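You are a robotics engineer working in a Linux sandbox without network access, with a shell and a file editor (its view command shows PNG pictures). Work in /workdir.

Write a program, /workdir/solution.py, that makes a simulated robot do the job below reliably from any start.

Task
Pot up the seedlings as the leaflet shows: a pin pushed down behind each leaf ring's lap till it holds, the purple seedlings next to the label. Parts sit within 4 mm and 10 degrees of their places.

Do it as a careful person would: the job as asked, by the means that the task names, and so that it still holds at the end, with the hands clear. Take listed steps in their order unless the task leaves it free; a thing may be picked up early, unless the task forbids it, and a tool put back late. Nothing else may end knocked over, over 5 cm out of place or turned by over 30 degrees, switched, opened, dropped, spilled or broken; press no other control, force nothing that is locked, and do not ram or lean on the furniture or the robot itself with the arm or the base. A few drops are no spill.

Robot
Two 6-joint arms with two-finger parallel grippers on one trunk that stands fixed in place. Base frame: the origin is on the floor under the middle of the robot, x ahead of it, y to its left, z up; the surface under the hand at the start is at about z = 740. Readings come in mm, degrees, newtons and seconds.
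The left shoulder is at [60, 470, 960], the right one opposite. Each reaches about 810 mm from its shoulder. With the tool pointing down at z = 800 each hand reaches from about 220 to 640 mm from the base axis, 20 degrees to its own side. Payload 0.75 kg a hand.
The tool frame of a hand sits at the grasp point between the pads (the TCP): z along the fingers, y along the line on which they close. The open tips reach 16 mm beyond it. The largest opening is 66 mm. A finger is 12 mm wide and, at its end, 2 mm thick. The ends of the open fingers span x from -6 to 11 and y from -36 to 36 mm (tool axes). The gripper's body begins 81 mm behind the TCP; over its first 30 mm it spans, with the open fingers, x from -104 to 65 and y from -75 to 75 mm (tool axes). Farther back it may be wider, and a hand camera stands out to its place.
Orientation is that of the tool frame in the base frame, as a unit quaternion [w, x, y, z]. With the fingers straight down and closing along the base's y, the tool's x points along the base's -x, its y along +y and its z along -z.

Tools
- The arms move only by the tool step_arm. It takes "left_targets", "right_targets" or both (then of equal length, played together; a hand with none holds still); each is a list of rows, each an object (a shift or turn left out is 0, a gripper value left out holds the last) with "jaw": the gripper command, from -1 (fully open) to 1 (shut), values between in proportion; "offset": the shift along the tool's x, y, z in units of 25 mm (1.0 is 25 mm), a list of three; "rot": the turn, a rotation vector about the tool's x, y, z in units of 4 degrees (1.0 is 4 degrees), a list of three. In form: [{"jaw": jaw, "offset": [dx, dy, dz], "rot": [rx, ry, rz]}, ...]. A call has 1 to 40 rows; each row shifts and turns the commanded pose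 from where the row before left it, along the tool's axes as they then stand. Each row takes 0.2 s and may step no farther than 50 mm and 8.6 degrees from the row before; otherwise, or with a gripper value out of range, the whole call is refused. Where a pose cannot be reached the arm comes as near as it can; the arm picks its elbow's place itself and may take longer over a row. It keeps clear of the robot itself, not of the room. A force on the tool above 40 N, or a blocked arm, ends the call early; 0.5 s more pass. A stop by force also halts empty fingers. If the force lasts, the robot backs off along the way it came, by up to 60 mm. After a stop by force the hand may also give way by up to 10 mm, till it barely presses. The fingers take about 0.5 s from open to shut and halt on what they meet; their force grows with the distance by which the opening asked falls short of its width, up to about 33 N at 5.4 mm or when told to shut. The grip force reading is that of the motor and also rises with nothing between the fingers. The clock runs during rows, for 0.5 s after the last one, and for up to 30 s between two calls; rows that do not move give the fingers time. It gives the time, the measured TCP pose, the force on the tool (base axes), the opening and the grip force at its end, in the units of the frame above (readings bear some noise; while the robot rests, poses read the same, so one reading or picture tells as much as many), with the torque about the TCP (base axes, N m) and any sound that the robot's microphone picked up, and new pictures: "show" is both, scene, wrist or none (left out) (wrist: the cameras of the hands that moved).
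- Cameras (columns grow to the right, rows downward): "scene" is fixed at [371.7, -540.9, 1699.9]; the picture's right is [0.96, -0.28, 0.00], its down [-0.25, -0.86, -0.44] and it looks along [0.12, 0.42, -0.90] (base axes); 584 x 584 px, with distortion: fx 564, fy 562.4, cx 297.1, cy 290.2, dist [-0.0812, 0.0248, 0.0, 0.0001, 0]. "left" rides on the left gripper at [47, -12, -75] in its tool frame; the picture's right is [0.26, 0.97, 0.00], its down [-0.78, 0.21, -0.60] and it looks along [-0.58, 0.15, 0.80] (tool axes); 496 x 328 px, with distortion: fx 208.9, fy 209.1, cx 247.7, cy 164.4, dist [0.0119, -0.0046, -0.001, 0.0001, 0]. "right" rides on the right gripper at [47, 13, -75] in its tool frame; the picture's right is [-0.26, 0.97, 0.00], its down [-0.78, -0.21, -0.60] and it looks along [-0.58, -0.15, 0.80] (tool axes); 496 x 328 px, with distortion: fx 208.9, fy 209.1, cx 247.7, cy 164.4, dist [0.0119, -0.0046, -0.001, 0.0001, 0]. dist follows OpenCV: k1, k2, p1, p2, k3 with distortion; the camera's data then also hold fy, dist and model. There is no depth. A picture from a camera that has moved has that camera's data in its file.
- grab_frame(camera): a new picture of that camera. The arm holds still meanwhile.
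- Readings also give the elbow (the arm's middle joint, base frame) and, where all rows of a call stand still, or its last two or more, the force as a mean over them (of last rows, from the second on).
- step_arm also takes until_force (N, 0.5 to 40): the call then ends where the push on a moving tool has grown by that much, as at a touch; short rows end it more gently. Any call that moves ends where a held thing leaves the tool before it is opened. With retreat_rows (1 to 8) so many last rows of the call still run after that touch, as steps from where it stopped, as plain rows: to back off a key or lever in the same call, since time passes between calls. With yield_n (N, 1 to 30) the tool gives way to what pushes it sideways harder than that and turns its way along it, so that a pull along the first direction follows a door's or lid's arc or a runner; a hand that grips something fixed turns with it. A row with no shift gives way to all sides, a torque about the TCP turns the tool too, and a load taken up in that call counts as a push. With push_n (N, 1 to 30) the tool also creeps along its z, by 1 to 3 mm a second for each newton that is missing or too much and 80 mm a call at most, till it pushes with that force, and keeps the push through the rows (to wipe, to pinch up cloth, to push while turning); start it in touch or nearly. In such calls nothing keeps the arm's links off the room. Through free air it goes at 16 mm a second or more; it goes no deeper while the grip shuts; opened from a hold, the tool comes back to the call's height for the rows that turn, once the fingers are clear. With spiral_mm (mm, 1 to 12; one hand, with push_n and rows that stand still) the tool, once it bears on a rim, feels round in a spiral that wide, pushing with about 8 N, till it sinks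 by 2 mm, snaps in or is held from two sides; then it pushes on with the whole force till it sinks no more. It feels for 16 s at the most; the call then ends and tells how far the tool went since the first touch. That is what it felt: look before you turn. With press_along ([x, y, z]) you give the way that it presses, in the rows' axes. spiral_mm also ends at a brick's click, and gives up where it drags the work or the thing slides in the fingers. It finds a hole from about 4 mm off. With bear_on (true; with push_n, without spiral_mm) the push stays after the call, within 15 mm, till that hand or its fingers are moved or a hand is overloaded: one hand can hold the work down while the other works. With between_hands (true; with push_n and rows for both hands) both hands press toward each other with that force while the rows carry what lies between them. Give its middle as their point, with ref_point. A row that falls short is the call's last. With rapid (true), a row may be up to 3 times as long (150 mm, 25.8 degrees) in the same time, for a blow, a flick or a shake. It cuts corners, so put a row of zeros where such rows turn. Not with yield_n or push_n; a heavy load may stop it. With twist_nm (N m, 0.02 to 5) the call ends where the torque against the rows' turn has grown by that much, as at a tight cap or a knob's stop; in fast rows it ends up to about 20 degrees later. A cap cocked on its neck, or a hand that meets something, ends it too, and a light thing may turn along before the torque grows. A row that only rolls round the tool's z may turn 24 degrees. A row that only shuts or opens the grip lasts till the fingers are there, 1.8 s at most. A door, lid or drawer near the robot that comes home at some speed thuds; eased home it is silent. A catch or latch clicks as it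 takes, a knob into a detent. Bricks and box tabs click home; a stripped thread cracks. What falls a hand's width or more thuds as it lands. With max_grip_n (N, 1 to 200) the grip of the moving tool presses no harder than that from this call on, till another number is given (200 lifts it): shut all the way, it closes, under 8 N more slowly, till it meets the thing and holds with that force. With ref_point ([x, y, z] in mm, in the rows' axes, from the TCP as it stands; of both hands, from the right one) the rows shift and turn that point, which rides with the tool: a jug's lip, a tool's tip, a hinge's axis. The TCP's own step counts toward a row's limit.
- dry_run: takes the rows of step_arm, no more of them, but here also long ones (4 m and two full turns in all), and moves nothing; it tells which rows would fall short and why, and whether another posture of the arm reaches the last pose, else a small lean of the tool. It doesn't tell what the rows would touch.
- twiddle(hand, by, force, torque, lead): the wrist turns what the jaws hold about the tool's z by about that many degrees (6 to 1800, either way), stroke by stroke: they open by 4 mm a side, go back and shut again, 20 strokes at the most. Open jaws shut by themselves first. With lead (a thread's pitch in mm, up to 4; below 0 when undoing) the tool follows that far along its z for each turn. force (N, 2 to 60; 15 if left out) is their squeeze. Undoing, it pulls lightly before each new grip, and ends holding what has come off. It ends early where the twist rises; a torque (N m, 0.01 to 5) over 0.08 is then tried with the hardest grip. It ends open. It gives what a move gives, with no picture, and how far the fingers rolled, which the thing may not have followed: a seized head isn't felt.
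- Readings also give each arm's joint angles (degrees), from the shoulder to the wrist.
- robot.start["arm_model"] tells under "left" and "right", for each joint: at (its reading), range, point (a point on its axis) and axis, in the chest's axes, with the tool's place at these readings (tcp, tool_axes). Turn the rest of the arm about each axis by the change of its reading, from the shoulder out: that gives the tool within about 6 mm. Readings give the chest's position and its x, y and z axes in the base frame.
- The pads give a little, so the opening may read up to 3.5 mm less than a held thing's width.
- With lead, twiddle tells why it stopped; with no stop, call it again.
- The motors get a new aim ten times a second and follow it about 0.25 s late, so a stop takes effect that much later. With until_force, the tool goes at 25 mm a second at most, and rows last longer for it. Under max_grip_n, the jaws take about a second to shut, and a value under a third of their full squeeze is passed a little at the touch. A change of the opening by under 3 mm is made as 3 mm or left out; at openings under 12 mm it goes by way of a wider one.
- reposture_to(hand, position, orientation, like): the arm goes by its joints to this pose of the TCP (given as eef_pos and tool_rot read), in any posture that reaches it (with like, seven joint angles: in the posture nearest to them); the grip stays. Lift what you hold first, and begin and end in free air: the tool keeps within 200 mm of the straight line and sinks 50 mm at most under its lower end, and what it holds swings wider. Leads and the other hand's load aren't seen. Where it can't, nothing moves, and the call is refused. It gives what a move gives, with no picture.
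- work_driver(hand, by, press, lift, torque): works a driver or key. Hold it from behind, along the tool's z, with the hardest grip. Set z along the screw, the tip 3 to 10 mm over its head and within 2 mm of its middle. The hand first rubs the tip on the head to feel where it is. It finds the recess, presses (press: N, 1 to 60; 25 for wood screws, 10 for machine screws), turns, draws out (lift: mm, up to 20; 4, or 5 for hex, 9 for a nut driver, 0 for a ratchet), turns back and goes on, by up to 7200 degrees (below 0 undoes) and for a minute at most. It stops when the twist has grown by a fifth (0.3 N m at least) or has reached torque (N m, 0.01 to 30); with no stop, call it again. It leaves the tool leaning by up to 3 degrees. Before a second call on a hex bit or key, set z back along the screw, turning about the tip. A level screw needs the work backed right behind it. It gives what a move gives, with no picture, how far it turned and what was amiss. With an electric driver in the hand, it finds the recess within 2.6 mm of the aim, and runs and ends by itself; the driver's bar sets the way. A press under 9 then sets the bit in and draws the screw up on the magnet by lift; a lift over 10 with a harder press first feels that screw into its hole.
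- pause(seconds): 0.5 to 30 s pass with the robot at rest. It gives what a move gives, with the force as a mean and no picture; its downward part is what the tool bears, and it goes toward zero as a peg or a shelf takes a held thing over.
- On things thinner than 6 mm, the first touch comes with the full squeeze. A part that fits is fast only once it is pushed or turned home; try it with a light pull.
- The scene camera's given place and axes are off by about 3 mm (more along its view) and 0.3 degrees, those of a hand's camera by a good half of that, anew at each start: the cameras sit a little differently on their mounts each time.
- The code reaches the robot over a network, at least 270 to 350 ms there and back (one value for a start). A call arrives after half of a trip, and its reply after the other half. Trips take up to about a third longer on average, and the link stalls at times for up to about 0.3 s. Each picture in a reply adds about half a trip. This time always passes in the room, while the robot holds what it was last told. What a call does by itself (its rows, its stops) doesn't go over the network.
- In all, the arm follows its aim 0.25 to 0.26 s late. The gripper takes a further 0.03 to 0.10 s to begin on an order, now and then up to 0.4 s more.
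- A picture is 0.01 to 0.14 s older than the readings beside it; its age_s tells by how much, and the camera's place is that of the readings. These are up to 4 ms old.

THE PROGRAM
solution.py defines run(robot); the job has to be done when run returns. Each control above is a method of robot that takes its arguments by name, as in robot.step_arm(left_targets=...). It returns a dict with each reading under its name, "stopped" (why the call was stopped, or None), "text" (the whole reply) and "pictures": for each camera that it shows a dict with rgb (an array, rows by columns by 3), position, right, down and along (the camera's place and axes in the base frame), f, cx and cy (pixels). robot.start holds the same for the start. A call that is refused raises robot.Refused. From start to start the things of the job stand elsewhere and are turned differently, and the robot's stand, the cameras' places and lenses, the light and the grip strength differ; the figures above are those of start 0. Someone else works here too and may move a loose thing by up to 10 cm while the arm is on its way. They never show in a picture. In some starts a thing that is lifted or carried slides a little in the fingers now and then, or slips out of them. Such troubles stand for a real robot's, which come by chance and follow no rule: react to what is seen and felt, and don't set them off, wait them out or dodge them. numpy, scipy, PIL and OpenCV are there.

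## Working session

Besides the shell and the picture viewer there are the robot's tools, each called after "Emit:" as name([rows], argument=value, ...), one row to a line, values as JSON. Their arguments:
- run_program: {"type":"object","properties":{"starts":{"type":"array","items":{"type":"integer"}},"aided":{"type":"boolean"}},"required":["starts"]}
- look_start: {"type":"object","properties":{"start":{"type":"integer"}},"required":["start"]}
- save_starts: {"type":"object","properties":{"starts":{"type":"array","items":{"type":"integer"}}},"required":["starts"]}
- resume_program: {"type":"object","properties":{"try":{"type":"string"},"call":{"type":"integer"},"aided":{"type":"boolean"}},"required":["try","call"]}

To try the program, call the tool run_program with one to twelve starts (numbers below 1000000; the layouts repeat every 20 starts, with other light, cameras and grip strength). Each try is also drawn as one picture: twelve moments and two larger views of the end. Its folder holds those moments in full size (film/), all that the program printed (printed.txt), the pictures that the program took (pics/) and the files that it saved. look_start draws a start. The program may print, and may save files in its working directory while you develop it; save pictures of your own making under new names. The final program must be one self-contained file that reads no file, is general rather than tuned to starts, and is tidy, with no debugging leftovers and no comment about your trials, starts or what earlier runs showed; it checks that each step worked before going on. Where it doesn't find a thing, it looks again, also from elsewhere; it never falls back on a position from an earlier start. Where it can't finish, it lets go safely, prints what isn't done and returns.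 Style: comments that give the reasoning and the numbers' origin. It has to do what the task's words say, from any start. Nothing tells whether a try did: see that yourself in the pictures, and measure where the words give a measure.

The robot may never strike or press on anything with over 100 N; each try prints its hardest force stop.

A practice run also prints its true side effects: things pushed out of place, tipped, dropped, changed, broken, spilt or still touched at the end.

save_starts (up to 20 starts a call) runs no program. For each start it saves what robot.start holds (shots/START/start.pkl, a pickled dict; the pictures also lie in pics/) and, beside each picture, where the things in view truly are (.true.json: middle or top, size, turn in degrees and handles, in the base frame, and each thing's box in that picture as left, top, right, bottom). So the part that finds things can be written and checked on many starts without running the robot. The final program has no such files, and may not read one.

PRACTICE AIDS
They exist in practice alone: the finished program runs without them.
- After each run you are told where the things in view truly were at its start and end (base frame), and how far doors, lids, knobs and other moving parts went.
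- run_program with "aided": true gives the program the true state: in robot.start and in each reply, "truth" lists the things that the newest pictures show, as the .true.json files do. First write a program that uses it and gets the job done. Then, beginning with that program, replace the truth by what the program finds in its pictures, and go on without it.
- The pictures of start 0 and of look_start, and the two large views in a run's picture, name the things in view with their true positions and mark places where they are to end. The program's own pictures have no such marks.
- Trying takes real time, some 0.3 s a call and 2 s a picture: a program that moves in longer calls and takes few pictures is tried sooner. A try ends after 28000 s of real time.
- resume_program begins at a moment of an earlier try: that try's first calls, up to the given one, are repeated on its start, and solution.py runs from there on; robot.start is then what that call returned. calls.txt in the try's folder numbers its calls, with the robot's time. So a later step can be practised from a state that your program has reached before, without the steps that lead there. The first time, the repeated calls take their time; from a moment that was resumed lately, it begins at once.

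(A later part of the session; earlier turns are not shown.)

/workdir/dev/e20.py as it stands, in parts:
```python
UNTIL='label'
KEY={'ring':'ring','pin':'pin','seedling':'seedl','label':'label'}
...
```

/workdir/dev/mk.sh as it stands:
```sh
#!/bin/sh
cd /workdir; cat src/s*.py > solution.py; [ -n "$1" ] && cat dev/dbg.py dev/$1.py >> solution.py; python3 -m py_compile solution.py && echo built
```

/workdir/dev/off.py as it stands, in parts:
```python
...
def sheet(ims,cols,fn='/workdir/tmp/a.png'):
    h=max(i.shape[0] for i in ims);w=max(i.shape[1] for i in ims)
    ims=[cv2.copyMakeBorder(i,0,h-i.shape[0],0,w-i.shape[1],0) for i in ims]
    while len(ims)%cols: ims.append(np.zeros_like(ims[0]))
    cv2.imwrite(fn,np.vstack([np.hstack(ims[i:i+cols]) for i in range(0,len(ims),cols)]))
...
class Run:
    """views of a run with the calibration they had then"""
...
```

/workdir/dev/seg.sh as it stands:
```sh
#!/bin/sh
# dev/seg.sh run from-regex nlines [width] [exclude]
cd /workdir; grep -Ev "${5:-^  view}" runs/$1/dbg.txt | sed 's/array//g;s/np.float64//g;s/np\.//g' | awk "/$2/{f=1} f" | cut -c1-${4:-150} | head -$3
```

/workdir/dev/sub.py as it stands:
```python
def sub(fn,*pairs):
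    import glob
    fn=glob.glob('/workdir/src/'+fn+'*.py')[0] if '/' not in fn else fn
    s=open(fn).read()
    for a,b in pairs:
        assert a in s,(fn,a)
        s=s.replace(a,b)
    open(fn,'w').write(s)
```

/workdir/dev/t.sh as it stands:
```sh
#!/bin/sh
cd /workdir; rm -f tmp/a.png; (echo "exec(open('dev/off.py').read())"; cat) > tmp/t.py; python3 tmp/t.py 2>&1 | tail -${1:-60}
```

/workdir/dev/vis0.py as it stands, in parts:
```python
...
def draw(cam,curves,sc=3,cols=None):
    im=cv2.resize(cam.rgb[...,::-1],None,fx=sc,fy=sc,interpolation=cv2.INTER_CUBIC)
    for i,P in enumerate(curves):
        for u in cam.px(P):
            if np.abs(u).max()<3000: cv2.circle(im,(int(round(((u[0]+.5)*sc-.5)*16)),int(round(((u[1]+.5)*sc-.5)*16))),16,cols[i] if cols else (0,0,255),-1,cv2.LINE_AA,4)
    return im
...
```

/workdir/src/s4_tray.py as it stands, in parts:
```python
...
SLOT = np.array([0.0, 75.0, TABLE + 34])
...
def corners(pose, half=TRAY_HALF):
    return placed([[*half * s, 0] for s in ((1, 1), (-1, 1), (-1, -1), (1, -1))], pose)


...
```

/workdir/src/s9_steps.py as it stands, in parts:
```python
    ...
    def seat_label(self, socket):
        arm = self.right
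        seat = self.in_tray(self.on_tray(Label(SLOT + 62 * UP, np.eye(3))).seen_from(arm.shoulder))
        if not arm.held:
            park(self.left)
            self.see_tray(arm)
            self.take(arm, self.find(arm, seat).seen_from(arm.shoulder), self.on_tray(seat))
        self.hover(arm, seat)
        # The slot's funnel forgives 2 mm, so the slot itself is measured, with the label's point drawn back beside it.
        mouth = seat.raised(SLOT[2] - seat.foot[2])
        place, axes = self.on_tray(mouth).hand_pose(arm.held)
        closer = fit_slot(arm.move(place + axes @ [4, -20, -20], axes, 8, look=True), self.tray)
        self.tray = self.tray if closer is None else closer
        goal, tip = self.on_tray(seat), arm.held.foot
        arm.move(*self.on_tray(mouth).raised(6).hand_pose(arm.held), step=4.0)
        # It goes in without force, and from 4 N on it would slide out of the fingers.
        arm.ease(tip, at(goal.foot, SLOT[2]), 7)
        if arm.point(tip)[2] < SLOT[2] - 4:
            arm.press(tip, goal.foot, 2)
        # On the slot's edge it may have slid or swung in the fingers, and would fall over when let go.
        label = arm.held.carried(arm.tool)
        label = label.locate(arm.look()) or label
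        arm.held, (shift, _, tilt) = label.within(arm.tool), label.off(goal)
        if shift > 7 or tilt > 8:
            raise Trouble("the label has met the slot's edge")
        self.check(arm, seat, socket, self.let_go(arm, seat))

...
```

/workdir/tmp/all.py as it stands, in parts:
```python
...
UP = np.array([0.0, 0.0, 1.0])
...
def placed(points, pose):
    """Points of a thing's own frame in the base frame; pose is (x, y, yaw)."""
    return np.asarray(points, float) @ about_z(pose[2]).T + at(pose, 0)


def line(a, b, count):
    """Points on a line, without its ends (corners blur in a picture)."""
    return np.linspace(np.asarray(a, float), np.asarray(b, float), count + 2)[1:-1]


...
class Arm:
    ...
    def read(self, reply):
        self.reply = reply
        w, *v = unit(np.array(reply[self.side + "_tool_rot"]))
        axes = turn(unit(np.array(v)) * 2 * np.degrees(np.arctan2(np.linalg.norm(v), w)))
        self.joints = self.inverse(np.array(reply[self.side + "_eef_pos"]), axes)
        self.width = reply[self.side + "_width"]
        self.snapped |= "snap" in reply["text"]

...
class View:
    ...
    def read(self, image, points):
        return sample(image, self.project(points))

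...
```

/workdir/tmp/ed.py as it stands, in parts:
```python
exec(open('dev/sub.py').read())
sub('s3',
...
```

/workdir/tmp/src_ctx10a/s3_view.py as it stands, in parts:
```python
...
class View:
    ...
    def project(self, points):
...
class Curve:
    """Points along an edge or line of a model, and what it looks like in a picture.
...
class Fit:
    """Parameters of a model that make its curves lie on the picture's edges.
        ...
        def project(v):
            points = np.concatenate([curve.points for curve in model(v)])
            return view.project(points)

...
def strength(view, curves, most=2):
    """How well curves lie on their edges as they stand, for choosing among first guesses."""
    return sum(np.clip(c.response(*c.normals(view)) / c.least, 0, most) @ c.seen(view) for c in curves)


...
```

Emit:
resume_program(try="046_start46", call=529, aided=true)

```text
start 46: the program ran to its end; ended at 1446 s after 29 calls; force stops 0; side effects: none; picture: runs/048_start46/film.png
truly, at the start (base frame, mm): black potting tray middle [520.0, 96.0, 757.0], turned -80.0 degrees; rolled leaf ring middle [431.0, 454.0, 765.0], turned -76.0 degrees; green plug seedling middle [449.0, -136.0, 789.0], turned -88.0 degrees; rolled leaf ring middle [431.0, 379.0, 765.0], turned -131.0 degrees; green plug seedling middle [567.0, -212.0, 789.0], turned -88.0 degrees; rolled leaf ring middle [516.0, 452.0, 765.0], turned -31.0 degrees; green plug seedling middle [435.0, -279.0, 789.0], turned -177.0 degrees; rolled leaf ring middle [514.0, 376.0, 765.0], turned -86.0 degrees; purple plug seedling middle [564.0, -132.0, 789.0], turned -88.0 degrees; rolled leaf ring middle [598.0, 454.0, 765.0], turned -111.0 degrees; purple plug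 seedling middle [452.0, -216.0, 789.0], turned -88.0 degrees; rolled leaf ring middle [597.0, 374.0, 765.0], turned -56.0 degrees; purple plug seedling middle [570.0, -292.0, 789.0], turned -88.0 degrees; yellow row label middle [657.0, -188.0, 789.0], turned -88.0 degrees; parts board middle [537.0, -213.0, 754.0], turned -88.0 degrees
truly, at the end (base frame, mm): black potting tray middle [478.0, 121.0, 757.0], turned -176.0 degrees; rolled leaf ring middle [550.0, 104.0, 771.0], turned -174.0 degrees; green plug seedling middle [476.0, 166.0, 795.0], turned -175.0 degrees; rolled leaf ring middle [546.0, 175.0, 771.0], turned -175.0 degrees; green plug seedling middle [406.0, 162.0, 795.0], turned -175.0 degrees; rolled leaf ring middle [479.0, 99.0, 771.0], turned -176.0 degrees; green plug seedling middle [546.0, 171.0, 795.0], turned -177.0 degrees; rolled leaf ring middle [411.0, 95.0, 771.0], turned -178.0 degrees; purple plug seedling middle [552.0, 102.0, 795.0], turned -177.0 degrees; rolled leaf ring middle [475.0, 169.0, 771.0], turned -176.0 degrees; purple plug seedling middle [411.0, 93.0, 795.0], turned -177.0 degrees; rolled leaf ring middle [405.0, 164.0, 771.0], turned -177.0 degrees; purple plug seedling middle [480.0, 97.0, 795.0], turned -176.0 degrees; yellow row label middle [484.0, 46.0, 795.0], turned 2.0 degrees; palm rib pin middle [410.0, 113.0, 786.0], turned -149.0 degrees; palm rib pin middle [478.0, 117.0, 786.0], turned -149.0 degrees
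```

```bash
cd /workdir && dev/seg.sh 048_start46 'label 0' 50 140
```

```text
## label 0 t=1366
track_tray (14.5, ([ 472.9,  127. , -175.7]))
find ('label', None, (([ 649.9, -182.5,  830.1]), 93.8, 0.7), 1)
 trim [1.66 0.43 0.27] -> [-0.44 -0.21 -1.63] 1.7s
take ('label', 'at', (([ 652. , -181.6,  830.3]), -87.8, 0.0), 'true', ([657.0, -189.0, 789.0], -88.0, 2), 'lean 40', 'w', 55.5)
carry (([-5.4,  0.1,  1.1]), ([1.3, 0.6, 0.3]), 'sh 0.93', 'w', 55.5)
track_tray (3.2, ([ 474.5,  129.3, -175.9]))
carry (([-5.4,  0. ,  1.4]), ([-0. , -0. , -0.1]), 'sh 0.78', 'w', 55.5)
track_tray (1.2, ([ 474.4,  129.7, -175.5]))
slot [ 474.42  129.69 -175.54] None
 trim [  0.58   2.14 -12.41] -> [ 0.99  0.8  -8.71] 4.9s
  bear z 775.7 load 1.2 [ 0.7 -0.4  7.4] lag 1.1 F 2.5 w 55.5
 trim [-0.67  0.44 -7.38] -> [-1.22  0.25 -3.35] 4.8s
  bear z 768.0 load 1.2 [-1.5 -1.9 -0.3] lag 1.6 F 1.2 w 55.5
 trim [1.53 1.89 0.3 ] -> [-0.    0.51  1.94] 1.6s
  bear z 765.6 load 1.2 [-0.6 -1.3 -2.7] lag 1.5 F 2.9 w 55.5
ease [-0.4 -1.1 -8.4]
  bear z 764.1 load 1.5 [-0.9 -1.1  9.1] lag 1.2 F 2.9 w 55.5
  bear z 758.1 load 3.0 [-2.  -1.2  3.1] lag 1.9 F 2.7 w 55.5
  bear z 752.6 load 3.8 [-2.6 -0.9 -2.4] lag 2.4 F 5.0 w 55.5
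press (False, ([-2.4, -0.7, -1.4]))
track_tray (2.2, ([ 473.1,  128.1, -175.6]))
check ('label', 0, (([  0.6,  76.5, 836.9]), 177.2, 0.8), 'true', ([484.0, 46.0, 795.0], 2.0, 1), 'tray', [([478.0, 121.0, 757.0], -176.0)])
CHECKPOINT label t=1445.5
```

```bash
cd /workdir && grep -n "def strength" -A10 src/s3_view.py; grep -n "class Curve" -A50 src/s3_view.py; dev/t.sh 20 <<'E'
R=Run('048_start46')
v=R[5];tray=np.array([474.42,129.69,-175.54])
def slit(shift):
    outline = corners(np.r_[placed(SLOT, tray)[:2] + shift, tray[2]], np.array([7.3, 1.4])) + (SLOT[2] - 2) * UP
    return [Curve(line(a, b, count), v.light, "rise", 8) for a, b, count in zip(outline, np.roll(outline, -1, 0), (10, 3) * 2)]
guess = max(itertools.product(np.arange(-5, 5.1, 0.5), repeat=2), key=lambda shift: strength(v, slit(shift), 6))
fit = Fit(v, slit, guess, [1, 1], (1.5, 1.5));print(guess,fit.values,fit.share,fit.hit.sum())
u=v.project(placed(SLOT,tray)[None])[0];print(u)
c=(u[0]-45,max(u[1]-30,0),u[0]+45,u[1]+30)
v2=Run('046_start43')[148];v3=Run('045_start34')[145]
sheet([draw(v,sc=1.4),draw(v,fit,sc=8,crop=c),draw(v2,sc=8,crop=(197,52,287,112)),draw(v3,sc=8,crop=(183,0,273,60))],2)
E
```

```text
234:def strength(view, curves, most=2):
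235-    """How well curves lie on their edges as they stand, for choosing among first guesses."""
236-    return sum(np.clip(c.response(*c.normals(view)) / c.least, 0, most) @ c.seen(view) for c in curves)
237-
238-
239-def calibrate_mount(arm, views):
240-    """Find where the camera really sits from the outline of the open fingers.
241-
242-    It is off by a few millimetres, more than a pin allows. The fingers may be darker or
243-    brighter than the ground, but only they keep their colour from view to view.
244-    """
126:class Curve:
127-    """Points along an edge or line of a model, and what it looks like in a picture.
128-
129-    kind "line": brighter than both sides; "rise" / "fall": the image rises / falls
130-    toward the right of the way that the points run in the picture. `least` is the contrast
131-    that counts, and `free` marks where nothing hides it, if not the view's own mask.
132-    """
133-
134-    def __init__(self, points, image, kind, least, free=None):
135-        self.points, self.image, self.kind, self.least, self.free = points, image, kind, least, free
136-
137-    def seen(self, view):
138-        return view.read(view.free if self.free is None else self.free, self.points) > 0.99
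139-
140-    def response(self, pixels, normals):
141-        def across(offset):
142-            return sample(self.image, pixels + offset * normals)
143-        if self.kind == "line":
144-            return across(0) - (across(-1.6) + across(1.6)) / 2
145-        step = across(0.9) - across(-0.9)
146-        return step if self.kind == "rise" else -step
147-
148-    def normals(self, view):
149-        pixels = view.project(self.points)
150-        return pixels, unit(np.gradient(pixels, axis=0))[:, ::-1] * [-1, 1]
151-
152-    def search(self, view, reach):
153-        """For each point: the best match across the curve, the normal, seen?, matched?"""
154-        pixels, normals = self.normals(view)
155-        offsets = np.arange(-reach, reach + 0.01, 0.25)
156-        profile = self.response(pixels[:, None] + normals[:, None] * offsets[:, None], normals[:, None])
157-        best = profile.argmax(1)
158-        inner = np.clip(best, 1, len(offsets) - 2)
159-        a, b, c = (profile[np.arange(len(best)), inner + d] for d in (-1, 0, 1))
160-        found = pixels + normals * (offsets[inner] + 0.125 * np.clip((a - c) / (a - 2 * b + c - 1e-6), -2, 2))[:, None]
161-        seen = self.seen(view)
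162-        matched = seen & (b > self.least) & (best == inner)
163-        return found, normals, seen, matched
164-
165-
166-class Fit:
167-    """Parameters of a model that make its curves lie on the picture's edges.
168-
169-    `model(values)` gives the curves. Each round looks for them a little less far around
170-    the present guess and solves by robust least squares; `spread` says how far each
171-    value may be expected to lie from its first guess. `share` is the part of the
172-    visible points that ended on an edge, `scatter` each value's standard error.
173-    """
174-
175-    def __init__(self, view, model, guess, spread, reaches, start=None):
176-        guess, spread = np.array(guess, float), np.array(spread, float)
(np.float64(0.5), np.float64(1.0)) [0.36 0.86] 0.9166666666666666 11
[255.53   3.68]
```

View /workdir/tmp/a.png

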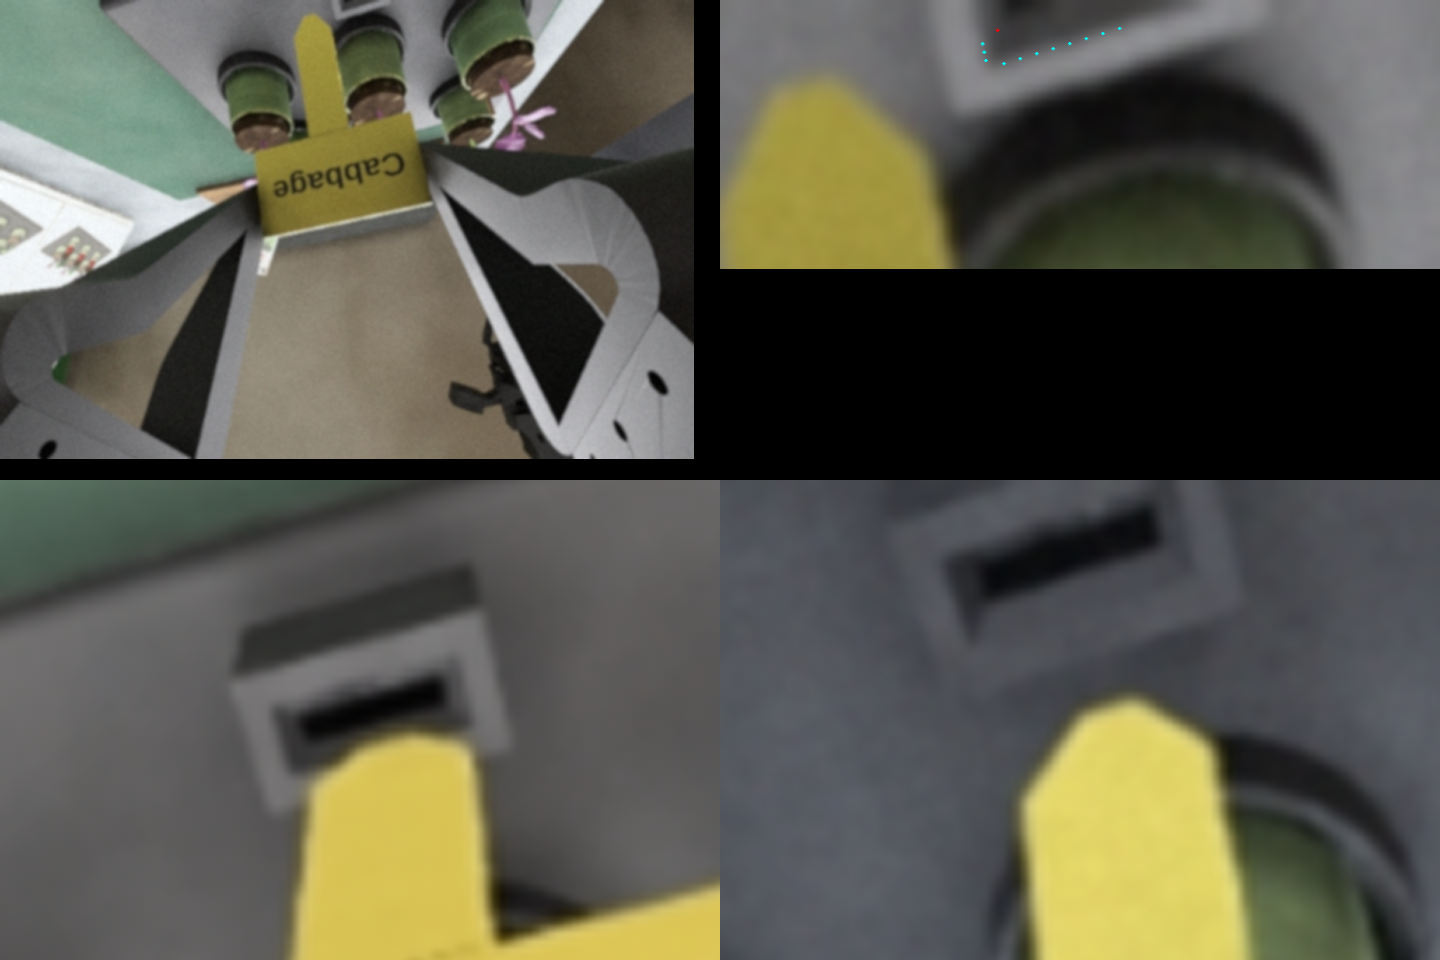

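```bash
cd /workdir && python3 - <<'E'
exec(open('dev/sub.py').read())
sub('s9',("[4, -20, -20]","[14, 26, -28]"))
E
dev/mk.sh e20
```

```text
built
```

Emit:
resume_program(try="046_start46", call=529, aided=true)

```text
start 46: the program ran to its end; ended at 1459 s after 35 calls; force stops 0; side effects: none; picture: runs/049_start46/film.png
truly, at the start (base frame, mm): black potting tray middle [520.0, 96.0, 757.0], turned -80.0 degrees; rolled leaf ring middle [431.0, 454.0, 765.0], turned -76.0 degrees; green plug seedling middle [449.0, -136.0, 789.0], turned -88.0 degrees; rolled leaf ring middle [431.0, 379.0, 765.0], turned -131.0 degrees; green plug seedling middle [567.0, -212.0, 789.0], turned -88.0 degrees; rolled leaf ring middle [516.0, 452.0, 765.0], turned -31.0 degrees; green plug seedling middle [435.0, -279.0, 789.0], turned -177.0 degrees; rolled leaf ring middle [514.0, 376.0, 765.0], turned -86.0 degrees; purple plug seedling middle [564.0, -132.0, 789.0], turned -88.0 degrees; rolled leaf ring middle [598.0, 454.0, 765.0], turned -111.0 degrees; purple plug seedling middle [452.0, -216.0, 789.0], turned -88.0 degrees; rolled leaf ring middle [597.0, 374.0, 765.0], turned -56.0 degrees; purple plug seedling middle [570.0, -292.0, 789.0], turned -88.0 degrees; yellow row label middle [657.0, -188.0, 789.0], turned -88.0 degrees; parts board middle [537.0, -213.0, 754.0], turned -88.0 degrees
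truly, at the end (base frame, mm): black potting tray middle [478.0, 121.0, 757.0], turned -176.0 degrees; rolled leaf ring middle [550.0, 104.0, 771.0], turned -174.0 degrees; green plug seedling middle [476.0, 166.0, 795.0], turned -176.0 degrees; rolled leaf ring middle [545.0, 174.0, 771.0], turned -175.0 degrees; green plug seedling middle [406.0, 162.0, 795.0], turned -175.0 degrees; rolled leaf ring middle [479.0, 99.0, 771.0], turned -176.0 degrees; green plug seedling middle [546.0, 171.0, 795.0], turned -177.0 degrees; rolled leaf ring middle [411.0, 95.0, 771.0], turned -179.0 degrees; purple plug seedling middle [552.0, 101.0, 795.0], turned -177.0 degrees; rolled leaf ring middle [475.0, 169.0, 771.0], turned -176.0 degrees; purple plug seedling middle [411.0, 93.0, 795.0], turned -177.0 degrees; rolled leaf ring middle [405.0, 164.0, 771.0], turned -177.0 degrees; purple plug seedling middle [480.0, 97.0, 795.0], turned -176.0 degrees; yellow row label middle [483.0, 47.0, 795.0], turned 4.0 degrees; palm rib pin middle [410.0, 113.0, 786.0], turned -149.0 degrees; palm rib pin middle [478.0, 117.0, 786.0], turned -149.0 degrees
```

Emit:
resume_program(try="046_start43", call=511, aided=true)

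```text
start 43: the program ran to its end; ended at 1443 s after 35 calls; force stops 0; side effects: none; picture: runs/050_start43/film.png
truly, at the start (base frame, mm): black potting tray middle [438.0, 24.0, 757.0], turned -89.0 degrees; rolled leaf ring middle [322.0, 385.0, 765.0], turned -80.0 degrees; green plug seedling middle [345.0, -215.0, 789.0], turned -90.0 degrees; rolled leaf ring middle [316.0, 309.0, 765.0], turned -135.0 degrees; green plug seedling middle [460.0, -295.0, 789.0], turned -90.0 degrees; rolled leaf ring middle [406.0, 376.0, 765.0], turned -35.0 degrees; green plug seedling middle [345.0, -375.0, 789.0], turned -90.0 degrees; rolled leaf ring middle [398.0, 300.0, 765.0], turned -90.0 degrees; purple plug seedling middle [460.0, -215.0, 789.0], turned -90.0 degrees; rolled leaf ring middle [487.0, 372.0, 765.0], turned -115.0 degrees; purple plug seedling middle [351.0, -280.0, 789.0], turned 151.0 degrees; rolled leaf ring middle [481.0, 291.0, 765.0], turned -60.0 degrees; purple plug seedling middle [460.0, -375.0, 789.0], turned -90.0 degrees; yellow row label middle [551.0, -275.0, 789.0], turned -90.0 degrees; parts board middle [430.0, -295.0, 754.0], turned -90.0 degrees; seed cloth middle [626.0, -501.0, 764.0], its own corners [[527.0, -481.0, 754.0], [601.0, -509.0, 741.0], [719.0, -518.0, 741.0], [619.0, -460.0, 778.0]], 14% lying open
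truly, at the end (base frame, mm): black potting tray middle [378.0, 60.0, 757.0], turned 180.0 degrees; rolled leaf ring middle [449.0, 107.0, 771.0], turned -179.0 degrees; green plug seedling middle [379.0, 104.0, 795.0], turned -179.0 degrees; rolled leaf ring middle [378.0, 108.0, 771.0], turned -179.0 degrees; green plug seedling middle [309.0, 104.0, 795.0], turned -179.0 degrees; rolled leaf ring middle [379.0, 36.0, 771.0], turned 180.0 degrees; green plug seedling middle [449.0, 104.0, 795.0], turned -179.0 degrees; rolled leaf ring middle [308.0, 37.0, 771.0], turned -178.0 degrees; purple plug seedling middle [449.0, 34.0, 795.0], turned 180.0 degrees; rolled leaf ring middle [309.0, 106.0, 771.0], turned 179.0 degrees; purple plug seedling middle [309.0, 34.0, 795.0], turned -180.0 degrees; rolled leaf ring middle [449.0, 36.0, 771.0], turned -179.0 degrees; purple plug seedling middle [378.0, 33.0, 795.0], turned -179.0 degrees; yellow row label middle [378.0, -15.0, 795.0], turned 0.0 degrees; palm rib pin middle [307.0, 56.0, 786.0], turned -132.0 degrees; palm rib pin middle [448.0, 54.0, 786.0], turned -143.0 degrees
```

```bash
cd /workdir && dev/seg.sh 049_start46 'label 0' 50 140;  dev/seg.sh 050_start43 'label 0' 50 140
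```

```text
## label 0 t=1366
track_tray (14.5, ([ 472.9,  127. , -175.7]))
find ('label', None, (([ 650. , -181.9,  829.4]), 92.8, 0.4), 1)
 trim [ 0.32  1.5  -0.29] -> [-0.22  0.58 -0.92] 3.4s
take ('label', 'at', (([ 652.2, -181.5,  830.4]), -87.7, 0.0), 'true', ([657.0, -189.0, 789.0], -88.0, 2), 'lean 40', 'w', 55.5)
carry (([-6.7,  0. ,  1.4]), ([2.7, 0.3, 0.4]), 'sh 0.89', 'w', 55.5)
track_tray (None, ([ 472.9,  127. , -175.7]))
track_tray (1.0, ([ 472.3,  127.1, -175.5]))
carry (([-6.7,  0.2,  1.4]), ([ 0.1, -0.1, -0.1]), 'sh 0.81', 'w', 55.5)
track_tray (3.0, ([ 474. ,  129.4, -175.6]))
carry (([-6.3,  0.3,  1. ]), ([-0.2, -0. ,  0.1]), 'sh 0.80', 'w', 55.5)
track_tray (0.7, ([ 474.3,  129.6, -175.7]))
slot [ 474.32  129.6  -175.72] [-2.31 -2.96  0.  ]
 trim [ -1.6    0.13 -13.51] -> [  0.23  -0.05 -13.26] 3.2s
  bear z 778.5 load 1.2 [-0.8 -0.3 10.2] lag 1.0 F 3.4 w 55.5
 trim [  0.78   0.28 -10.2 ] -> [-0.02 -0.43 -8.91] 4.9s
  bear z 773.9 load 1.2 [-1.5 -0.5  5.6] lag 0.6 F 3.6 w 55.5
 trim [ 1.46  0.53 -5.64] -> [-0.48  0.23 -2.85] 1.7s
  bear z 769.7 load 1.2 [-0.2 -0.5  1.4] lag 0.9 F 2.9 w 55.5
 trim [ 0.19  0.48 -1.36] -> [ 0.19  0.48 -1.36] 0.0s
  bear z 767.5 load 1.2 [-0.8 -0.9 -0.8] lag 1.4 F 2.8 w 55.5
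 trim [0.81 0.92 0.8 ] -> [ 0.38  0.5  -0.01] 4.9s
  bear z 765.1 load 1.2 [-1.3 -0.9 -3.2] lag 0.9 F 3.0 w 55.5
ease [-1.  -0.7 -8.9]
  bear z 762.9 load 1.5 [ 0.2 -0.4  7.9] lag 0.7 F 2.9 w 55.5
  bear z 758.5 load 2.4 [ 0.  -1.2  3.5] lag 1.6 F 2.9 w 55.5
  bear z 755.2 load 3.5 [ 0.1 -1.   0.2] lag 2.4 F 5.0 w 55.5
press (False, ([ 0.3, -0.8,  1.2]))
check ('label', 0, (([ -0.3,  74.7, 835.4]), -179.6, 1.9), 'true', ([483.0, 47.0, 795.0], 4.0, 1), 'tray', [([478.0, 121.0, 757.0], -176.0)]
CHECKPOINT label t=1459.2
## label 0 t=1361
track_tray (6.4, ([ 375.1,   68.8, -180. ]))
find ('label', None, (([ 553.7, -264.5,  830.3]), 90.8, 0.4), 1)
 trim [ 0.48 -0.09 -2.21] -> [-0.76 -0.63  1.05] 1.6s
take ('label', 'at', (([ 553.3, -262.4,  832.6]), -90.3, 0.0), 'true', ([551.0, -275.0, 789.0], -90.0, 2), 'lean 0', 'w', 55.7)
carry (([ 2.9,  0.2, -7. ]), ([0.8, 0.1, 0.3]), 'sh 0.89', 'w', 55.7)
track_tray (2.0, ([ 376.8,   69.8, -180. ]))
carry (([ 2.9,  0.1, -7.1]), ([ 0. , -0.1,  0. ]), 'sh 0.91', 'w', 55.7)
track_tray (0.5, ([ 376.7,   69.4, -180. ]))
slot [ 376.66   69.35 -179.98] [-0.99 -1.37  0.  ]
 trim [  2.22   0.05 -11.28] -> [ -0.67   1.84 -11.59] 5.0s
  bear z 778.0 load 1.2 [0.7 0.9 9.7] lag -0.2 F 2.6 w 55.7
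 trim [-0.7  -0.95 -9.72] -> [-0.54 -0.72 -8.5 ] 5.2s
  bear z 775.1 load 1.2 [-1.  -0.2  6.8] lag 1.5 F 2.0 w 55.7
 trim [ 0.96  0.25 -6.76] -> [ 1.19  1.54 -3.85] 5.0s
  bear z 770.2 load 1.2 [-0.  -0.3  1.9] lag 0.0 F 1.1 w 55.7
 trim [ 0.03  0.34 -1.91] -> [ 0.03  0.34 -1.91] 0.0s
  bear z 769.7 load 1.2 [0.5 0.5 1.4] lag 1.3 F 2.4 w 55.7
 trim [-0.51 -0.49 -1.37] -> [-0.31 -0.48 -1.47] 1.6s
  bear z 765.6 load 1.9 [-1.1 -1.2 -2.7] lag 0.7 F 1.8 w 55.7
ease [-0.8 -0.8 -8.4]
  bear z 762.9 load 1.5 [-0.2 -2.1  7.9] lag 0.3 F 2.0 w 55.7
  bear z 758.9 load 1.9 [ 0.1 -2.1  3.9] lag -0.1 F 2.2 w 55.7
  bear z 755.6 load 1.5 [ 0.  -1.9  0.6] lag -0.0 F 1.5 w 55.7
  bear z 754.2 load 1.5 [ 0.7 -0.6 -0.8] lag 0.8 F 3.9 w 55.7
  bear z 754.2 load 2.4 [ 0.3 -0.4 -0.8] lag 2.6 F 5.4 w 55.7
press (False, ([ 0.5, -0.1,  0.2]))
check ('label', 0, (([  1.1,  74.9, 834.1]), 180.0, 2.7), 'true', ([378.0, -15.0, 795.0], 0.0, 0), 'tray', [([378.0, 60.0, 757.0], 180.0)])
CHECKPOINT label t=1442.3
```

```bash
cd /workdir && cp dev/e20.py dev/e21.py && cat >> dev/e21.py <<'E'
_fs2=fit_slot;_k=[0]
def fit_slot(v,t):
    r=_fs2(v,t);_k[0]+=1
    return r+[0,{1:4.2,2:-4.2}.get(_k[0],0),0]
E
dev/mk.sh e21
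```

```text
built
```

Emit:
resume_program(try="046_start46", call=529, aided=true)

```text
start 46: the program ran to its end; ended at 1534 s after 77 calls; force stops 0; side effects: none; picture: runs/051_start46/film.png
truly, at the start (base frame, mm): black potting tray middle [520.0, 96.0, 757.0], turned -80.0 degrees; rolled leaf ring middle [431.0, 454.0, 765.0], turned -76.0 degrees; green plug seedling middle [449.0, -136.0, 789.0], turned -88.0 degrees; rolled leaf ring middle [431.0, 379.0, 765.0], turned -131.0 degrees; green plug seedling middle [567.0, -212.0, 789.0], turned -88.0 degrees; rolled leaf ring middle [516.0, 452.0, 765.0], turned -31.0 degrees; green plug seedling middle [435.0, -279.0, 789.0], turned -177.0 degrees; rolled leaf ring middle [514.0, 376.0, 765.0], turned -86.0 degrees; purple plug seedling middle [564.0, -132.0, 789.0], turned -88.0 degrees; rolled leaf ring middle [598.0, 454.0, 765.0], turned -111.0 degrees; purple plug seedling middle [452.0, -216.0, 789.0], turned -88.0 degrees; rolled leaf ring middle [597.0, 374.0, 765.0], turned -56.0 degrees; purple plug seedling middle [570.0, -292.0, 789.0], turned -88.0 degrees; yellow row label middle [657.0, -188.0, 789.0], turned -88.0 degrees; parts board middle [537.0, -213.0, 754.0], turned -88.0 degrees
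truly, at the end (base frame, mm): black potting tray middle [478.0, 121.0, 757.0], turned -176.0 degrees; rolled leaf ring middle [550.0, 104.0, 771.0], turned -174.0 degrees; green plug seedling middle [476.0, 166.0, 795.0], turned -175.0 degrees; rolled leaf ring middle [546.0, 175.0, 771.0], turned -175.0 degrees; green plug seedling middle [406.0, 162.0, 795.0], turned -175.0 degrees; rolled leaf ring middle [479.0, 99.0, 771.0], turned -176.0 degrees; green plug seedling middle [546.0, 171.0, 795.0], turned -177.0 degrees; rolled leaf ring middle [411.0, 95.0, 771.0], turned -179.0 degrees; purple plug seedling middle [552.0, 102.0, 795.0], turned -177.0 degrees; rolled leaf ring middle [475.0, 169.0, 771.0], turned -176.0 degrees; purple plug seedling middle [411.0, 93.0, 795.0], turned -177.0 degrees; rolled leaf ring middle [405.0, 164.0, 771.0], turned -177.0 degrees; purple plug seedling middle [480.0, 97.0, 795.0], turned -176.0 degrees; yellow row label middle [484.0, 45.0, 795.0], turned 3.0 degrees; palm rib pin middle [410.0, 113.0, 786.0], turned -149.0 degrees; palm rib pin middle [478.0, 117.0, 786.0], turned -149.0 degrees
label 1: the label has met the slot's edge
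label 1: the label has met the slot's edge
```

Emit:
resume_program(try="046_start43", call=511, aided=true)

```text
start 43: the program ran to its end; ended at 1548 s after 96 calls; force stops 0; side effects: none; picture: runs/052_start43/film.png
truly, at the start (base frame, mm): black potting tray middle [438.0, 24.0, 757.0], turned -89.0 degrees; rolled leaf ring middle [322.0, 385.0, 765.0], turned -80.0 degrees; green plug seedling middle [345.0, -215.0, 789.0], turned -90.0 degrees; rolled leaf ring middle [316.0, 309.0, 765.0], turned -135.0 degrees; green plug seedling middle [460.0, -295.0, 789.0], turned -90.0 degrees; rolled leaf ring middle [406.0, 376.0, 765.0], turned -35.0 degrees; green plug seedling middle [345.0, -375.0, 789.0], turned -90.0 degrees; rolled leaf ring middle [398.0, 300.0, 765.0], turned -90.0 degrees; purple plug seedling middle [460.0, -215.0, 789.0], turned -90.0 degrees; rolled leaf ring middle [487.0, 372.0, 765.0], turned -115.0 degrees; purple plug seedling middle [351.0, -280.0, 789.0], turned 151.0 degrees; rolled leaf ring middle [481.0, 291.0, 765.0], turned -60.0 degrees; purple plug seedling middle [460.0, -375.0, 789.0], turned -90.0 degrees; yellow row label middle [551.0, -275.0, 789.0], turned -90.0 degrees; parts board middle [430.0, -295.0, 754.0], turned -90.0 degrees; seed cloth middle [626.0, -501.0, 764.0], its own corners [[527.0, -481.0, 754.0], [601.0, -509.0, 741.0], [719.0, -518.0, 741.0], [619.0, -460.0, 778.0]], 14% lying open
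truly, at the end (base frame, mm): black potting tray middle [378.0, 60.0, 757.0], turned 180.0 degrees; rolled leaf ring middle [449.0, 107.0, 771.0], turned -179.0 degrees; green plug seedling middle [379.0, 104.0, 795.0], turned -179.0 degrees; rolled leaf ring middle [378.0, 108.0, 771.0], turned -179.0 degrees; green plug seedling middle [309.0, 104.0, 795.0], turned -179.0 degrees; rolled leaf ring middle [379.0, 36.0, 771.0], turned 180.0 degrees; green plug seedling middle [449.0, 104.0, 795.0], turned -179.0 degrees; rolled leaf ring middle [308.0, 37.0, 771.0], turned -178.0 degrees; purple plug seedling middle [449.0, 34.0, 795.0], turned 180.0 degrees; rolled leaf ring middle [309.0, 106.0, 771.0], turned 179.0 degrees; purple plug seedling middle [309.0, 34.0, 795.0], turned -180.0 degrees; rolled leaf ring middle [449.0, 36.0, 771.0], turned -179.0 degrees; purple plug seedling middle [378.0, 33.0, 795.0], turned -179.0 degrees; yellow row label middle [378.0, -17.0, 795.0], turned 0.0 degrees; palm rib pin middle [307.0, 56.0, 786.0], turned -132.0 degrees; palm rib pin middle [379.0, 54.0, 786.0], turned -179.0 degrees
label 1: the label has met the slot's edge
label 1: the label has met the slot's edge
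```

```bash
cd /workdir && dev/seg.sh 051_start46 '^slot' 70 110 '^  view|^ trim';  dev/seg.sh 052_start43 '^slot' 70 110 '^  view|^ trim'
```

```text
slot [ 474.18  129.53 -175.59] [-2.17 -2.65  0.  ]
  bear z 775.8 load 1.2 [-1.5 -1.5  7.5] lag 0.3 F 3.3 w 55.4
  bear z 773.0 load 1.2 [-0.1  0.5  4.7] lag 0.7 F 5.3 w 55.4
  bear z 773.0 load 1.2 [-0.6  0.9  4.7] lag 1.2 F 3.6 w 55.4
  bear z 773.2 load 1.9 [-0.9  0.9  4.9] lag 1.1 F 5.4 w 55.4
  bear z 772.9 load 1.9 [0.4 1.7 4.6] lag 0.7 F 5.4 w 55.4
  bear z 772.6 load 2.5 [-0.7  1.7  4.3] lag 2.6 F 6.6 w 55.5
  bear z 772.5 load 3.1 [-0.1  0.9  4.2] lag 2.8 F 7.6 w 55.5
ease [ 0.2  1.1 -1.5]
FAILED label 0 the label has met the slot's edge
## label 0 t=1451
carry (([-4.7,  0.3,  1.5]), ([ 4.3, -1. , -0.4]), 'sh 0.72', 'w', 55.4)
track_tray (4.8, ([ 474.7,  129.4, -176.2]))
carry (([-5. ,  0. ,  3.1]), ([ 0.5,  0. , -1.3]), 'sh 0.80', 'w', 55.4)
track_tray (2.1, ([ 474.1,  129.4, -175.6]))
slot [ 474.15  129.41 -175.58] [-2.47 -2.63  0.  ]
  bear z 774.6 load 1.2 [-3.2 -2.3  6.3] lag -1.0 F 0.8 w 55.4
  bear z 774.9 load 1.2 [-1.3  0.4  6.6] lag 0.7 F 2.5 w 55.4
  bear z 772.5 load 1.2 [ 0.  -0.1  4.2] lag 1.3 F 3.8 w 55.4
  bear z 772.5 load 1.2 [ 0.  -0.1  4.2] lag 1.2 F 3.7 w 55.4
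  bear z 772.3 load 1.9 [-0.4  2.   4. ] lag 1.3 F 5.5 w 55.4
  bear z 772.2 load 2.5 [ 0.2 -0.1  3.9] lag 2.4 F 6.3 w 55.4
ease [ 0.5  0.1 -1.8]
FAILED label 0 the label has met the slot's edge
## label 0 t=1482
carry (([-5.4,  0.3,  2.7]), ([ 2.4, -0.3, -0.2]), 'sh 0.80', 'w', 55.4)
track_tray (7.9, ([ 474.1,  129. , -176. ]))
carry (([-5.2,  0. ,  3.1]), ([ 0.1, -0.2, -0.7]), 'sh 0.81', 'w', 55.4)
track_tray (1.1, ([ 473.8,  129.3, -175.8]))
slot [ 473.79  129.3  -175.76] [-1.93 -2.43  0.  ]
  bear z 777.4 load 1.2 [-1.1 -0.1  9.1] lag 0.8 F 4.2 w 55.4
  bear z 774.1 load 1.2 [-1.5 -0.2  5.8] lag 0.5 F 3.6 w 55.4
  bear z 770.1 load 1.2 [-1.5  0.3  1.8] lag 0.6 F 2.8 w 55.4
  bear z 766.0 load 1.2 [-1.  -0.1 -2.3] lag 0.0 F 3.5 w 55.4
ease [-0.7  0.1 -8. ]
  bear z 762.7 load 1.5 [ 0.2 -0.1  7.7] lag 0.5 F 3.7 w 55.4
  bear z 758.1 load 2.1 [ 0.2 -1.3  3.1] lag 0.5 F 3.8 w 55.4
  bear z 752.7 load 2.1 [ 0.  -1.9 -2.3] lag -0.2 F 3.1 w 55.4
press (False, ([ 0.2, -1.7, -1.3]))
track_tray (1.4, ([ 472.5,  127.9, -175.8]))
check ('label', 0, (([ -0.1,  78. , 836.7]), 178.3, 1.1), 'true', ([484.0, 45.0, 795.0], 3.0, 3), 'tray', [([4
CHECKPOINT label t=1533.9
slot [ 377.06   69.97 -179.89] [-0.88 -1.03  0.  ]
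  bear z 776.1 load 1.2 [ 1.1 -1.8  7.8] lag 0.4 F 0.8 w 55.7
  bear z 774.3 load 1.2 [0.5 1.6 6. ] lag 0.6 F 6.3 w 55.7
  bear z 774.4 load 1.9 [-0.6 -0.3  6.1] lag 1.1 F 2.7 w 55.7
  bear z 774.1 load 1.9 [-0.6 -0.1  5.8] lag 1.6 F 3.3 w 55.7
  bear z 773.3 load 2.5 [-0.4  0.   5. ] lag 2.8 F 4.6 w 55.7
  bear z 773.2 load 3.1 [-0.7 -0.2  4.9] lag 2.8 F 7.5 w 55.7
ease [-0.4  0.2 -0.8]
FAILED label 0 the label has met the slot's edge
## label 0 t=1430
carry (([ 3.1,  0.2, -0.9]), ([ 2.3, -0.6,  0. ]), 'sh 0.91', 'w', 55.7)
track_tray (3.2, ([ 376.2,   70. , -179.9]))
carry (([ 3.1, -0. , -1.1]), ([ 0. , -0.1, -0.4]), 'sh 0.92', 'w', 55.7)
track_tray (0.8, ([ 376.6,   69.4, -179.9]))
slot [ 376.63   69.43 -179.89] [-0.65 -0.55  0.  ]
  bear z 777.6 load 1.2 [-1.9 -1.7  9.3] lag 0.2 F 0.2 w 55.7
  bear z 774.5 load 1.2 [-0.9 -2.   6.2] lag -0.9 F 1.6 w 55.7
  bear z 774.5 load 1.2 [-0.7 -0.5  6.2] lag -0.2 F 1.2 w 55.7
  bear z 774.6 load 1.2 [0.3 0.6 6.3] lag 0.0 F 4.0 w 55.7
  bear z 774.4 load 1.9 [0.4 1.5 6.1] lag 2.1 F 4.7 w 55.7
  bear z 773.6 load 2.5 [-0.5 -0.4  5.3] lag 1.1 F 6.8 w 56.0
  bear z 772.8 load 2.5 [-0.6 -0.3  4.5] lag 2.3 F 6.3 w 55.7
  bear z 771.5 load 2.5 [-0.5  0.5  3.2] lag 2.3 F 7.5 w 55.7
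  bear z 769.3 load 2.5 [-1.3 -0.8  1. ] lag 1.6 F 6.3 w 55.7
  bear z 769.5 load 2.5 [0.2 0.7 1.2] lag 1.8 F 5.9 w 55.7
  bear z 768.8 load 2.5 [-0.1 -0.2  0.5] lag 3.1 F 5.5 w 55.7
  bear z 768.4 load 3.1 [0.  0.3 0.1] lag 2.6 F 8.0 w 55.7
  bear z 766.2 load 3.8 [ 0.3  0.5 -2.1] lag 4.1 F 7.6 w 55.7
ease [ 0.6  0.9 -7.8]
  bear z 765.6 load 1.5 [-0.2 -0.8 10.6] lag 1.0 F 4.5 w 55.7
  bear z 765.3 load 2.7 [ 0.4  1.8 10.3] lag 2.1 F 7.9 w 55.7
press (False, ([ 0.5,  2.1, 11.3]))
FAILED label 0 the label has met the slot's edge
## label 0 t=1498
carry (([ 1.2, -0.3, -7.6]), ([0.8, 0.3, 0.8]), 'sh 0.88', 'w', 55.7)
track_tray (4.9, ([ 376.8,   69.5, -179.9]))
carry (([ 2.2, -0. , -9.7]), ([ 0. , -0.2, -0.5]), 'sh 0.91', 'w', 55.7)
track_tray (0.3, ([ 376.6,   69.7, -179.9]))
slot [ 376.58   69.66 -179.91] [-0.51 -0.65  0.  ]
  bear z 780.8 load 1.2 [-0.8 -1.6 12.5] lag 0.5 F 2.1 w 55.7
  bear z 777.0 load 1.2 [-0.5 -0.6  8.7] lag 0.4 F 2.4 w 55.7
  bear z 773.7 load 1.2 [-0.5 -0.7  5.4] lag -0.1 F 3.1 w 55.7
  bear z 769.6 load 1.2 [-0.5 -2.2  1.3] lag 1.6 F 1.9 w 55.7
  bear z 765.1 load 1.2 [-0.7 -2.5 -3.2] lag 1.3 F 1.3 w 55.7
ease [-0.4 -2.1 -8.9]
  bear z 764.5 load 1.5 [-0.8 -1.5  9.5] lag 1.4 F 3.3 w 55.7
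  bear z 759.2 load 3.2 [-0.2 -1.8  4.2] lag 1.5 F 2.7 w 55.7
  bear z 753.6 load 3.4 [-0.3 -1.8 -1.4] lag 1.6 F 4.5 w 55.7
press (False, ([-0.1, -1.5, -0.4]))
check ('label', 0, (([  0.8,  77.6, 837. ]), 179.7, 1.6), 'true', ([378.0, -17.0, 795.0], 0.0, 2), 'tray', [([
CHECKPOINT label t=1548.0
```

```bash
cd /workdir && sed -i "s/^UNTIL='label'/UNTIL=None/" dev/e20.py; dev/seg.sh 046_start46 '^## pin 5' 36 150 '^ trim';  dev/seg.sh 046_start53 '^## pin 5' 36 150 '^ trim'; dev/seg.sh 046_start56 '^## ring 5' 30 170 'zzz'
```

```text
## pin 5 t=709
  view 80 _follow/take/take_pin t=714
take ('pin', 'at', (([654.3, 292.8, 788.8]), 158.5, 0.0), 'true', ([652.0, 298.0, 768.0], 179.0, 3), 'lean 14', 'w', 1.3)
  view 81 _follow/carry/seat_pin t=726
carry (([5.6, 0.4, 7.8]), ([-0.5,  2. , -0. ]), 'sh 1.00', 'w', 1.3)
  view 82 _follow/seat_pin/work t=728
see_ring ((([545.8, 166.5, 788.7]), -177.3, 0.6), True_, 'tip in ring', ([ -1. , -21.2,   8.6]))
  bear z 796.1 load 1.2 [ 0.8  0.  10. ] lag 0.2 F 4.1 w 1.3
  bear z 792.1 load 1.2 [-0.6  0.8  6. ] lag -0.4 F 2.9 w 1.3
  bear z 789.2 load 1.2 [-0.3  0.9  3.1] lag 0.1 F 2.7 w 1.3
  bear z 788.6 load 1.2 [ 1.2 -0.5  2.5] lag 1.1 F 5.6 w 1.3
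  bear z 788.5 load 1.9 [ 0.8 -0.1  2.5] lag 2.1 F 5.9 w 1.3
  bear z 788.3 load 2.5 [ 0.9 -0.2  2.2] lag 2.5 F 8.1 w 1.3
ease [ 1.3 -0.4 -0.5]
  view 83 seat_pin/work t=760
see_ring ((([545.4, 169. , 789.9]), -177.3, 7.1), False, 'tip in ring', ([ -2. , -19.7,   0.2]))
FAILED pin 5 the pin has missed the gap behind the lap
## pin 5 t=760
  view 84 _follow/carry/seat_pin t=763
carry (([5.6, 0.2, 7.8]), ([ 0.5,  0.1, -0.1]), 'sh 1.00', 'w', 1.3)
  view 85 _follow/seat_pin/work t=765
see_ring ((([544.2, 166. , 788.1]), -176.7, 0.4), True_, 'tip in ring', ([ -0.7, -22.8,   8. ]))
  bear z 795.4 load 1.2 [0.2 1.  9.9] lag 1.1 F 4.0 w 1.3
  bear z 793.7 load 1.2 [ 0.2 -0.4  8.1] lag 0.6 F 3.4 w 1.3
  bear z 792.0 load 1.2 [-0.1 -0.2  6.4] lag 0.8 F 3.2 w 1.3
  bear z 790.3 load 1.2 [-0.5 -0.   4.7] lag 0.4 F 2.8 w 1.3
  bear z 789.4 load 1.2 [-0.1  0.4  3.9] lag 0.9 F 1.1 w 1.3
  bear z 787.1 load 1.2 [-1.2  1.4  1.5] lag 0.2 F 3.2 w 1.3
  bear z 784.8 load 1.2 [ 0.1  0.9 -0.8] lag 0.6 F 3.0 w 1.3
  bear z 782.4 load 1.2 [-1.   2.6 -3.1] lag 0.4 F 1.8 w 1.3
ease [-0.6  2.4 -5.8]
  view 86 seat_pin/work t=793
see_ring ((([544.4, 167.6, 789.1]), -176.7, 1.3), False_, 'tip in ring', ([  0.6, -22. ,  -6.1]))
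  bear z 780.0 load 1.5 [-0.5  1.2 17.4] lag 0.4 F 2.9 w 1.3
  bear z 777.3 load 2.0 [-0.   0.6 14.6] lag 0.9 F 3.5 w 1.3
  bear z 773.0 load 2.6 [-2.3  2.1 10.4] lag 1.6 F 3.2 w 1.3
## pin 5 t=747
  view 85 _follow/take/take_pin t=752
take ('pin', 'at', (([598. , 192.2, 789.8]), 147.6, 0.0), 'true', ([599.0, 196.0, 768.0], 177.0, 1), 'lean 13', 'w', 1.3)
  view 86 _follow/carry/seat_pin t=765
carry (([ 3.8, -0.1,  5.6]), ([0.9, 1.6, 0. ]), 'sh 0.81', 'w', 1.3)
  view 87 _follow/seat_pin/work t=768
see_ring ((([499.1, 103.6, 787.9]), -177.8, 0.9), False, 'tip in ring', ([ -0.6, -22.4,   7.1]))
  bear z 792.6 load 1.2 [-1.2 -0.8  7.1] lag 0.5 F 1.8 w 1.3
  bear z 791.6 load 1.2 [-1.1 -0.7  6.1] lag 0.8 F 1.9 w 1.3
  bear z 790.3 load 1.2 [ 0.7 -1.4  4.8] lag 0.3 F 3.6 w 1.4
  bear z 789.9 load 1.2 [ 0.3 -0.9  4.5] lag 1.1 F 6.0 w 1.4
  bear z 789.8 load 1.9 [0.4 1.1 4.3] lag 1.5 F 6.3 w 1.4
  bear z 789.5 load 2.5 [0.9 0.4 4. ] lag 2.6 F 8.2 w 1.4
ease [1.2 0.1 1.3]
  view 88 seat_pin/work t=794
see_ring ((([498.1, 107. , 789.4]), -177.8, 5.3), True_, 'tip in ring', ([ -1.7, -19. ,   1.8]))
FAILED pin 5 the pin has missed the gap behind the lap
## pin 5 t=794
  view 89 _follow/carry/seat_pin t=797
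carry (([3.8, 0.2, 5.6]), ([-0.2,  0.8, -0.2]), 'sh 0.91', 'w', 1.4)
  view 90 _follow/seat_pin/work t=799
see_ring ((([498.8, 103.3, 788. ]), -176.9, 0.9), False, 'tip in ring', ([  0.6, -21.9,   8.3]))
  bear z 795.0 load 1.2 [ 0.2 -0.1  9.4] lag 0.6 F 2.7 w 1.4
  bear z 791.8 load 1.2 [-0.6  0.9  6.2] lag -0.2 F 1.2 w 1.4
  bear z 789.0 load 1.2 [-0.9  1.5  3.4] lag 0.2 F 1.0 w 1.4
  bear z 787.9 load 1.2 [ 0.3 -0.2  2.3] lag 1.3 F 3.3 w 1.4
  bear z 783.6 load 1.9 [-1.   1.2 -2. ] lag 0.5 F 3.1 w 1.4
ease [-0.7  0.9 -4.7]
  view 91 seat_pin/work t=818
see_ring ((([498.8, 104. , 789. ]), -176.9, 1.9), False, 'tip in ring', ([  0.6, -21.4,  -4.7]))
  bear z 781.5 load 1.5 [-0.2  0.5 19. ] lag 0.5 F 3.5 w 1.4
  bear z 777.1 load 2.1 [-0.3  1.3 14.6] lag -0.1 F 3.1 w 1.4
  bear z 774.4 load 1.5 [ 0.1  1.1 11.9] lag 0.1 F 5.1 w 1.4
  bear z 774.2 load 1.6 [ 0.5  0.9 11.7] lag 1.6 F 5.0 w 1.4
 SOUND  [[1.0, 0.0, 0.0], [0.0, 1.0, 0.0], [0.0, 0.0, 1.0]] heard: snap
  bear z 769.3 load 3.5 [-0.5  0.1  6.9] lag 1.6 F 4.8 w 1.4
## ring 5 t=379
find ('ring', None, (([420.5, 413.4, 785.8]), -77.7, 1.1), 1)
  view 48 _follow/take/seat_ring t=386
 trim [1.26 0.17 1.69] -> [0.28 0.08 1.6 ] 1.6s
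 STOP left stopped in row 5 (left hand): the held thing left the tool; the commanded pose is now the  [424.45 415.6  781.04] 34.7 2.1
take ('ring', 'at', (([422.1, 412.8, 782.4]), -76.4, 0.0), 'true', ([422.0, 410.0, 765.0], -77.0, 0), 'lean 4', 'w', 34.5)
  view 49 _follow/carry/hover t=406
carry (([ 4.4, -0.2, -1.9]), ([ 0.6,  0.3, -0.3]), 'sh 0.96', 'w', 34.5)
track_tray (1.0, ([ 477.9,  109.2, -179.1]))
  view 50 _follow/carry/hover t=408
carry (([ 4.5, -0.2, -1.9]), ([ 0.2,  0.4, -0. ]), 'sh 0.91', 'w', 34.5)
track_tray (0.3, ([ 478. ,  109.1, -179.1]))
 trim [0.47 0.03 1.79] -> [0.47 0.03 1.79] 0.0s
 trim [ 0.47  0.03 -5.21] -> [-0.46  0.97 -1.38] 6.6s
  view 51 _follow/let_go/seat_ring t=423
  view 52 _follow/look_at/check t=427
track_tray (1.1, ([ 478.5,  109.3, -178.9]))
  view 53 _follow/look_at/check t=432
track_tray (1.1, ([ 477.7,  108.7, -178.8]))
check TROUBLE the ring sits 6.7 mm and 13 degrees off
FAILED ring 5 the ring sits 6.7 mm and 13 degrees off
## ring 5 t=432
  view 54 _follow/look_at/find t=438
find ('ring', None, (([543.5, 159.4, 792. ]), -175.5, 13.2), 1)
  view 55 _follow/take/seat_ring t=442
 trim [0.9  1.11 1.68] -> [-0.92  0.64  1.52] 1.7s
 STOP left stopped in row 5 (left hand): the held thing left the tool; the commanded pose is now the  [547.34 155.45 788.54] 35.0 1.6
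take ('ring', 'at', (([543.8, 159.2, 791.4]), -174.8, 0.0), 'true', ([547.0, 154.0, 774.0], -175.0, 1), 'lean 4', 'w', 34.5)
  view 56 _follow/carry/hover t=460
carry (([-0.4, -0.2, -0.6]), ([-0.2, -0.4, -1.5]), 'sh 0.96', 'w', 34.7)
```

```bash
cd /workdir && dev/mk.sh e20
```

```text
built
```

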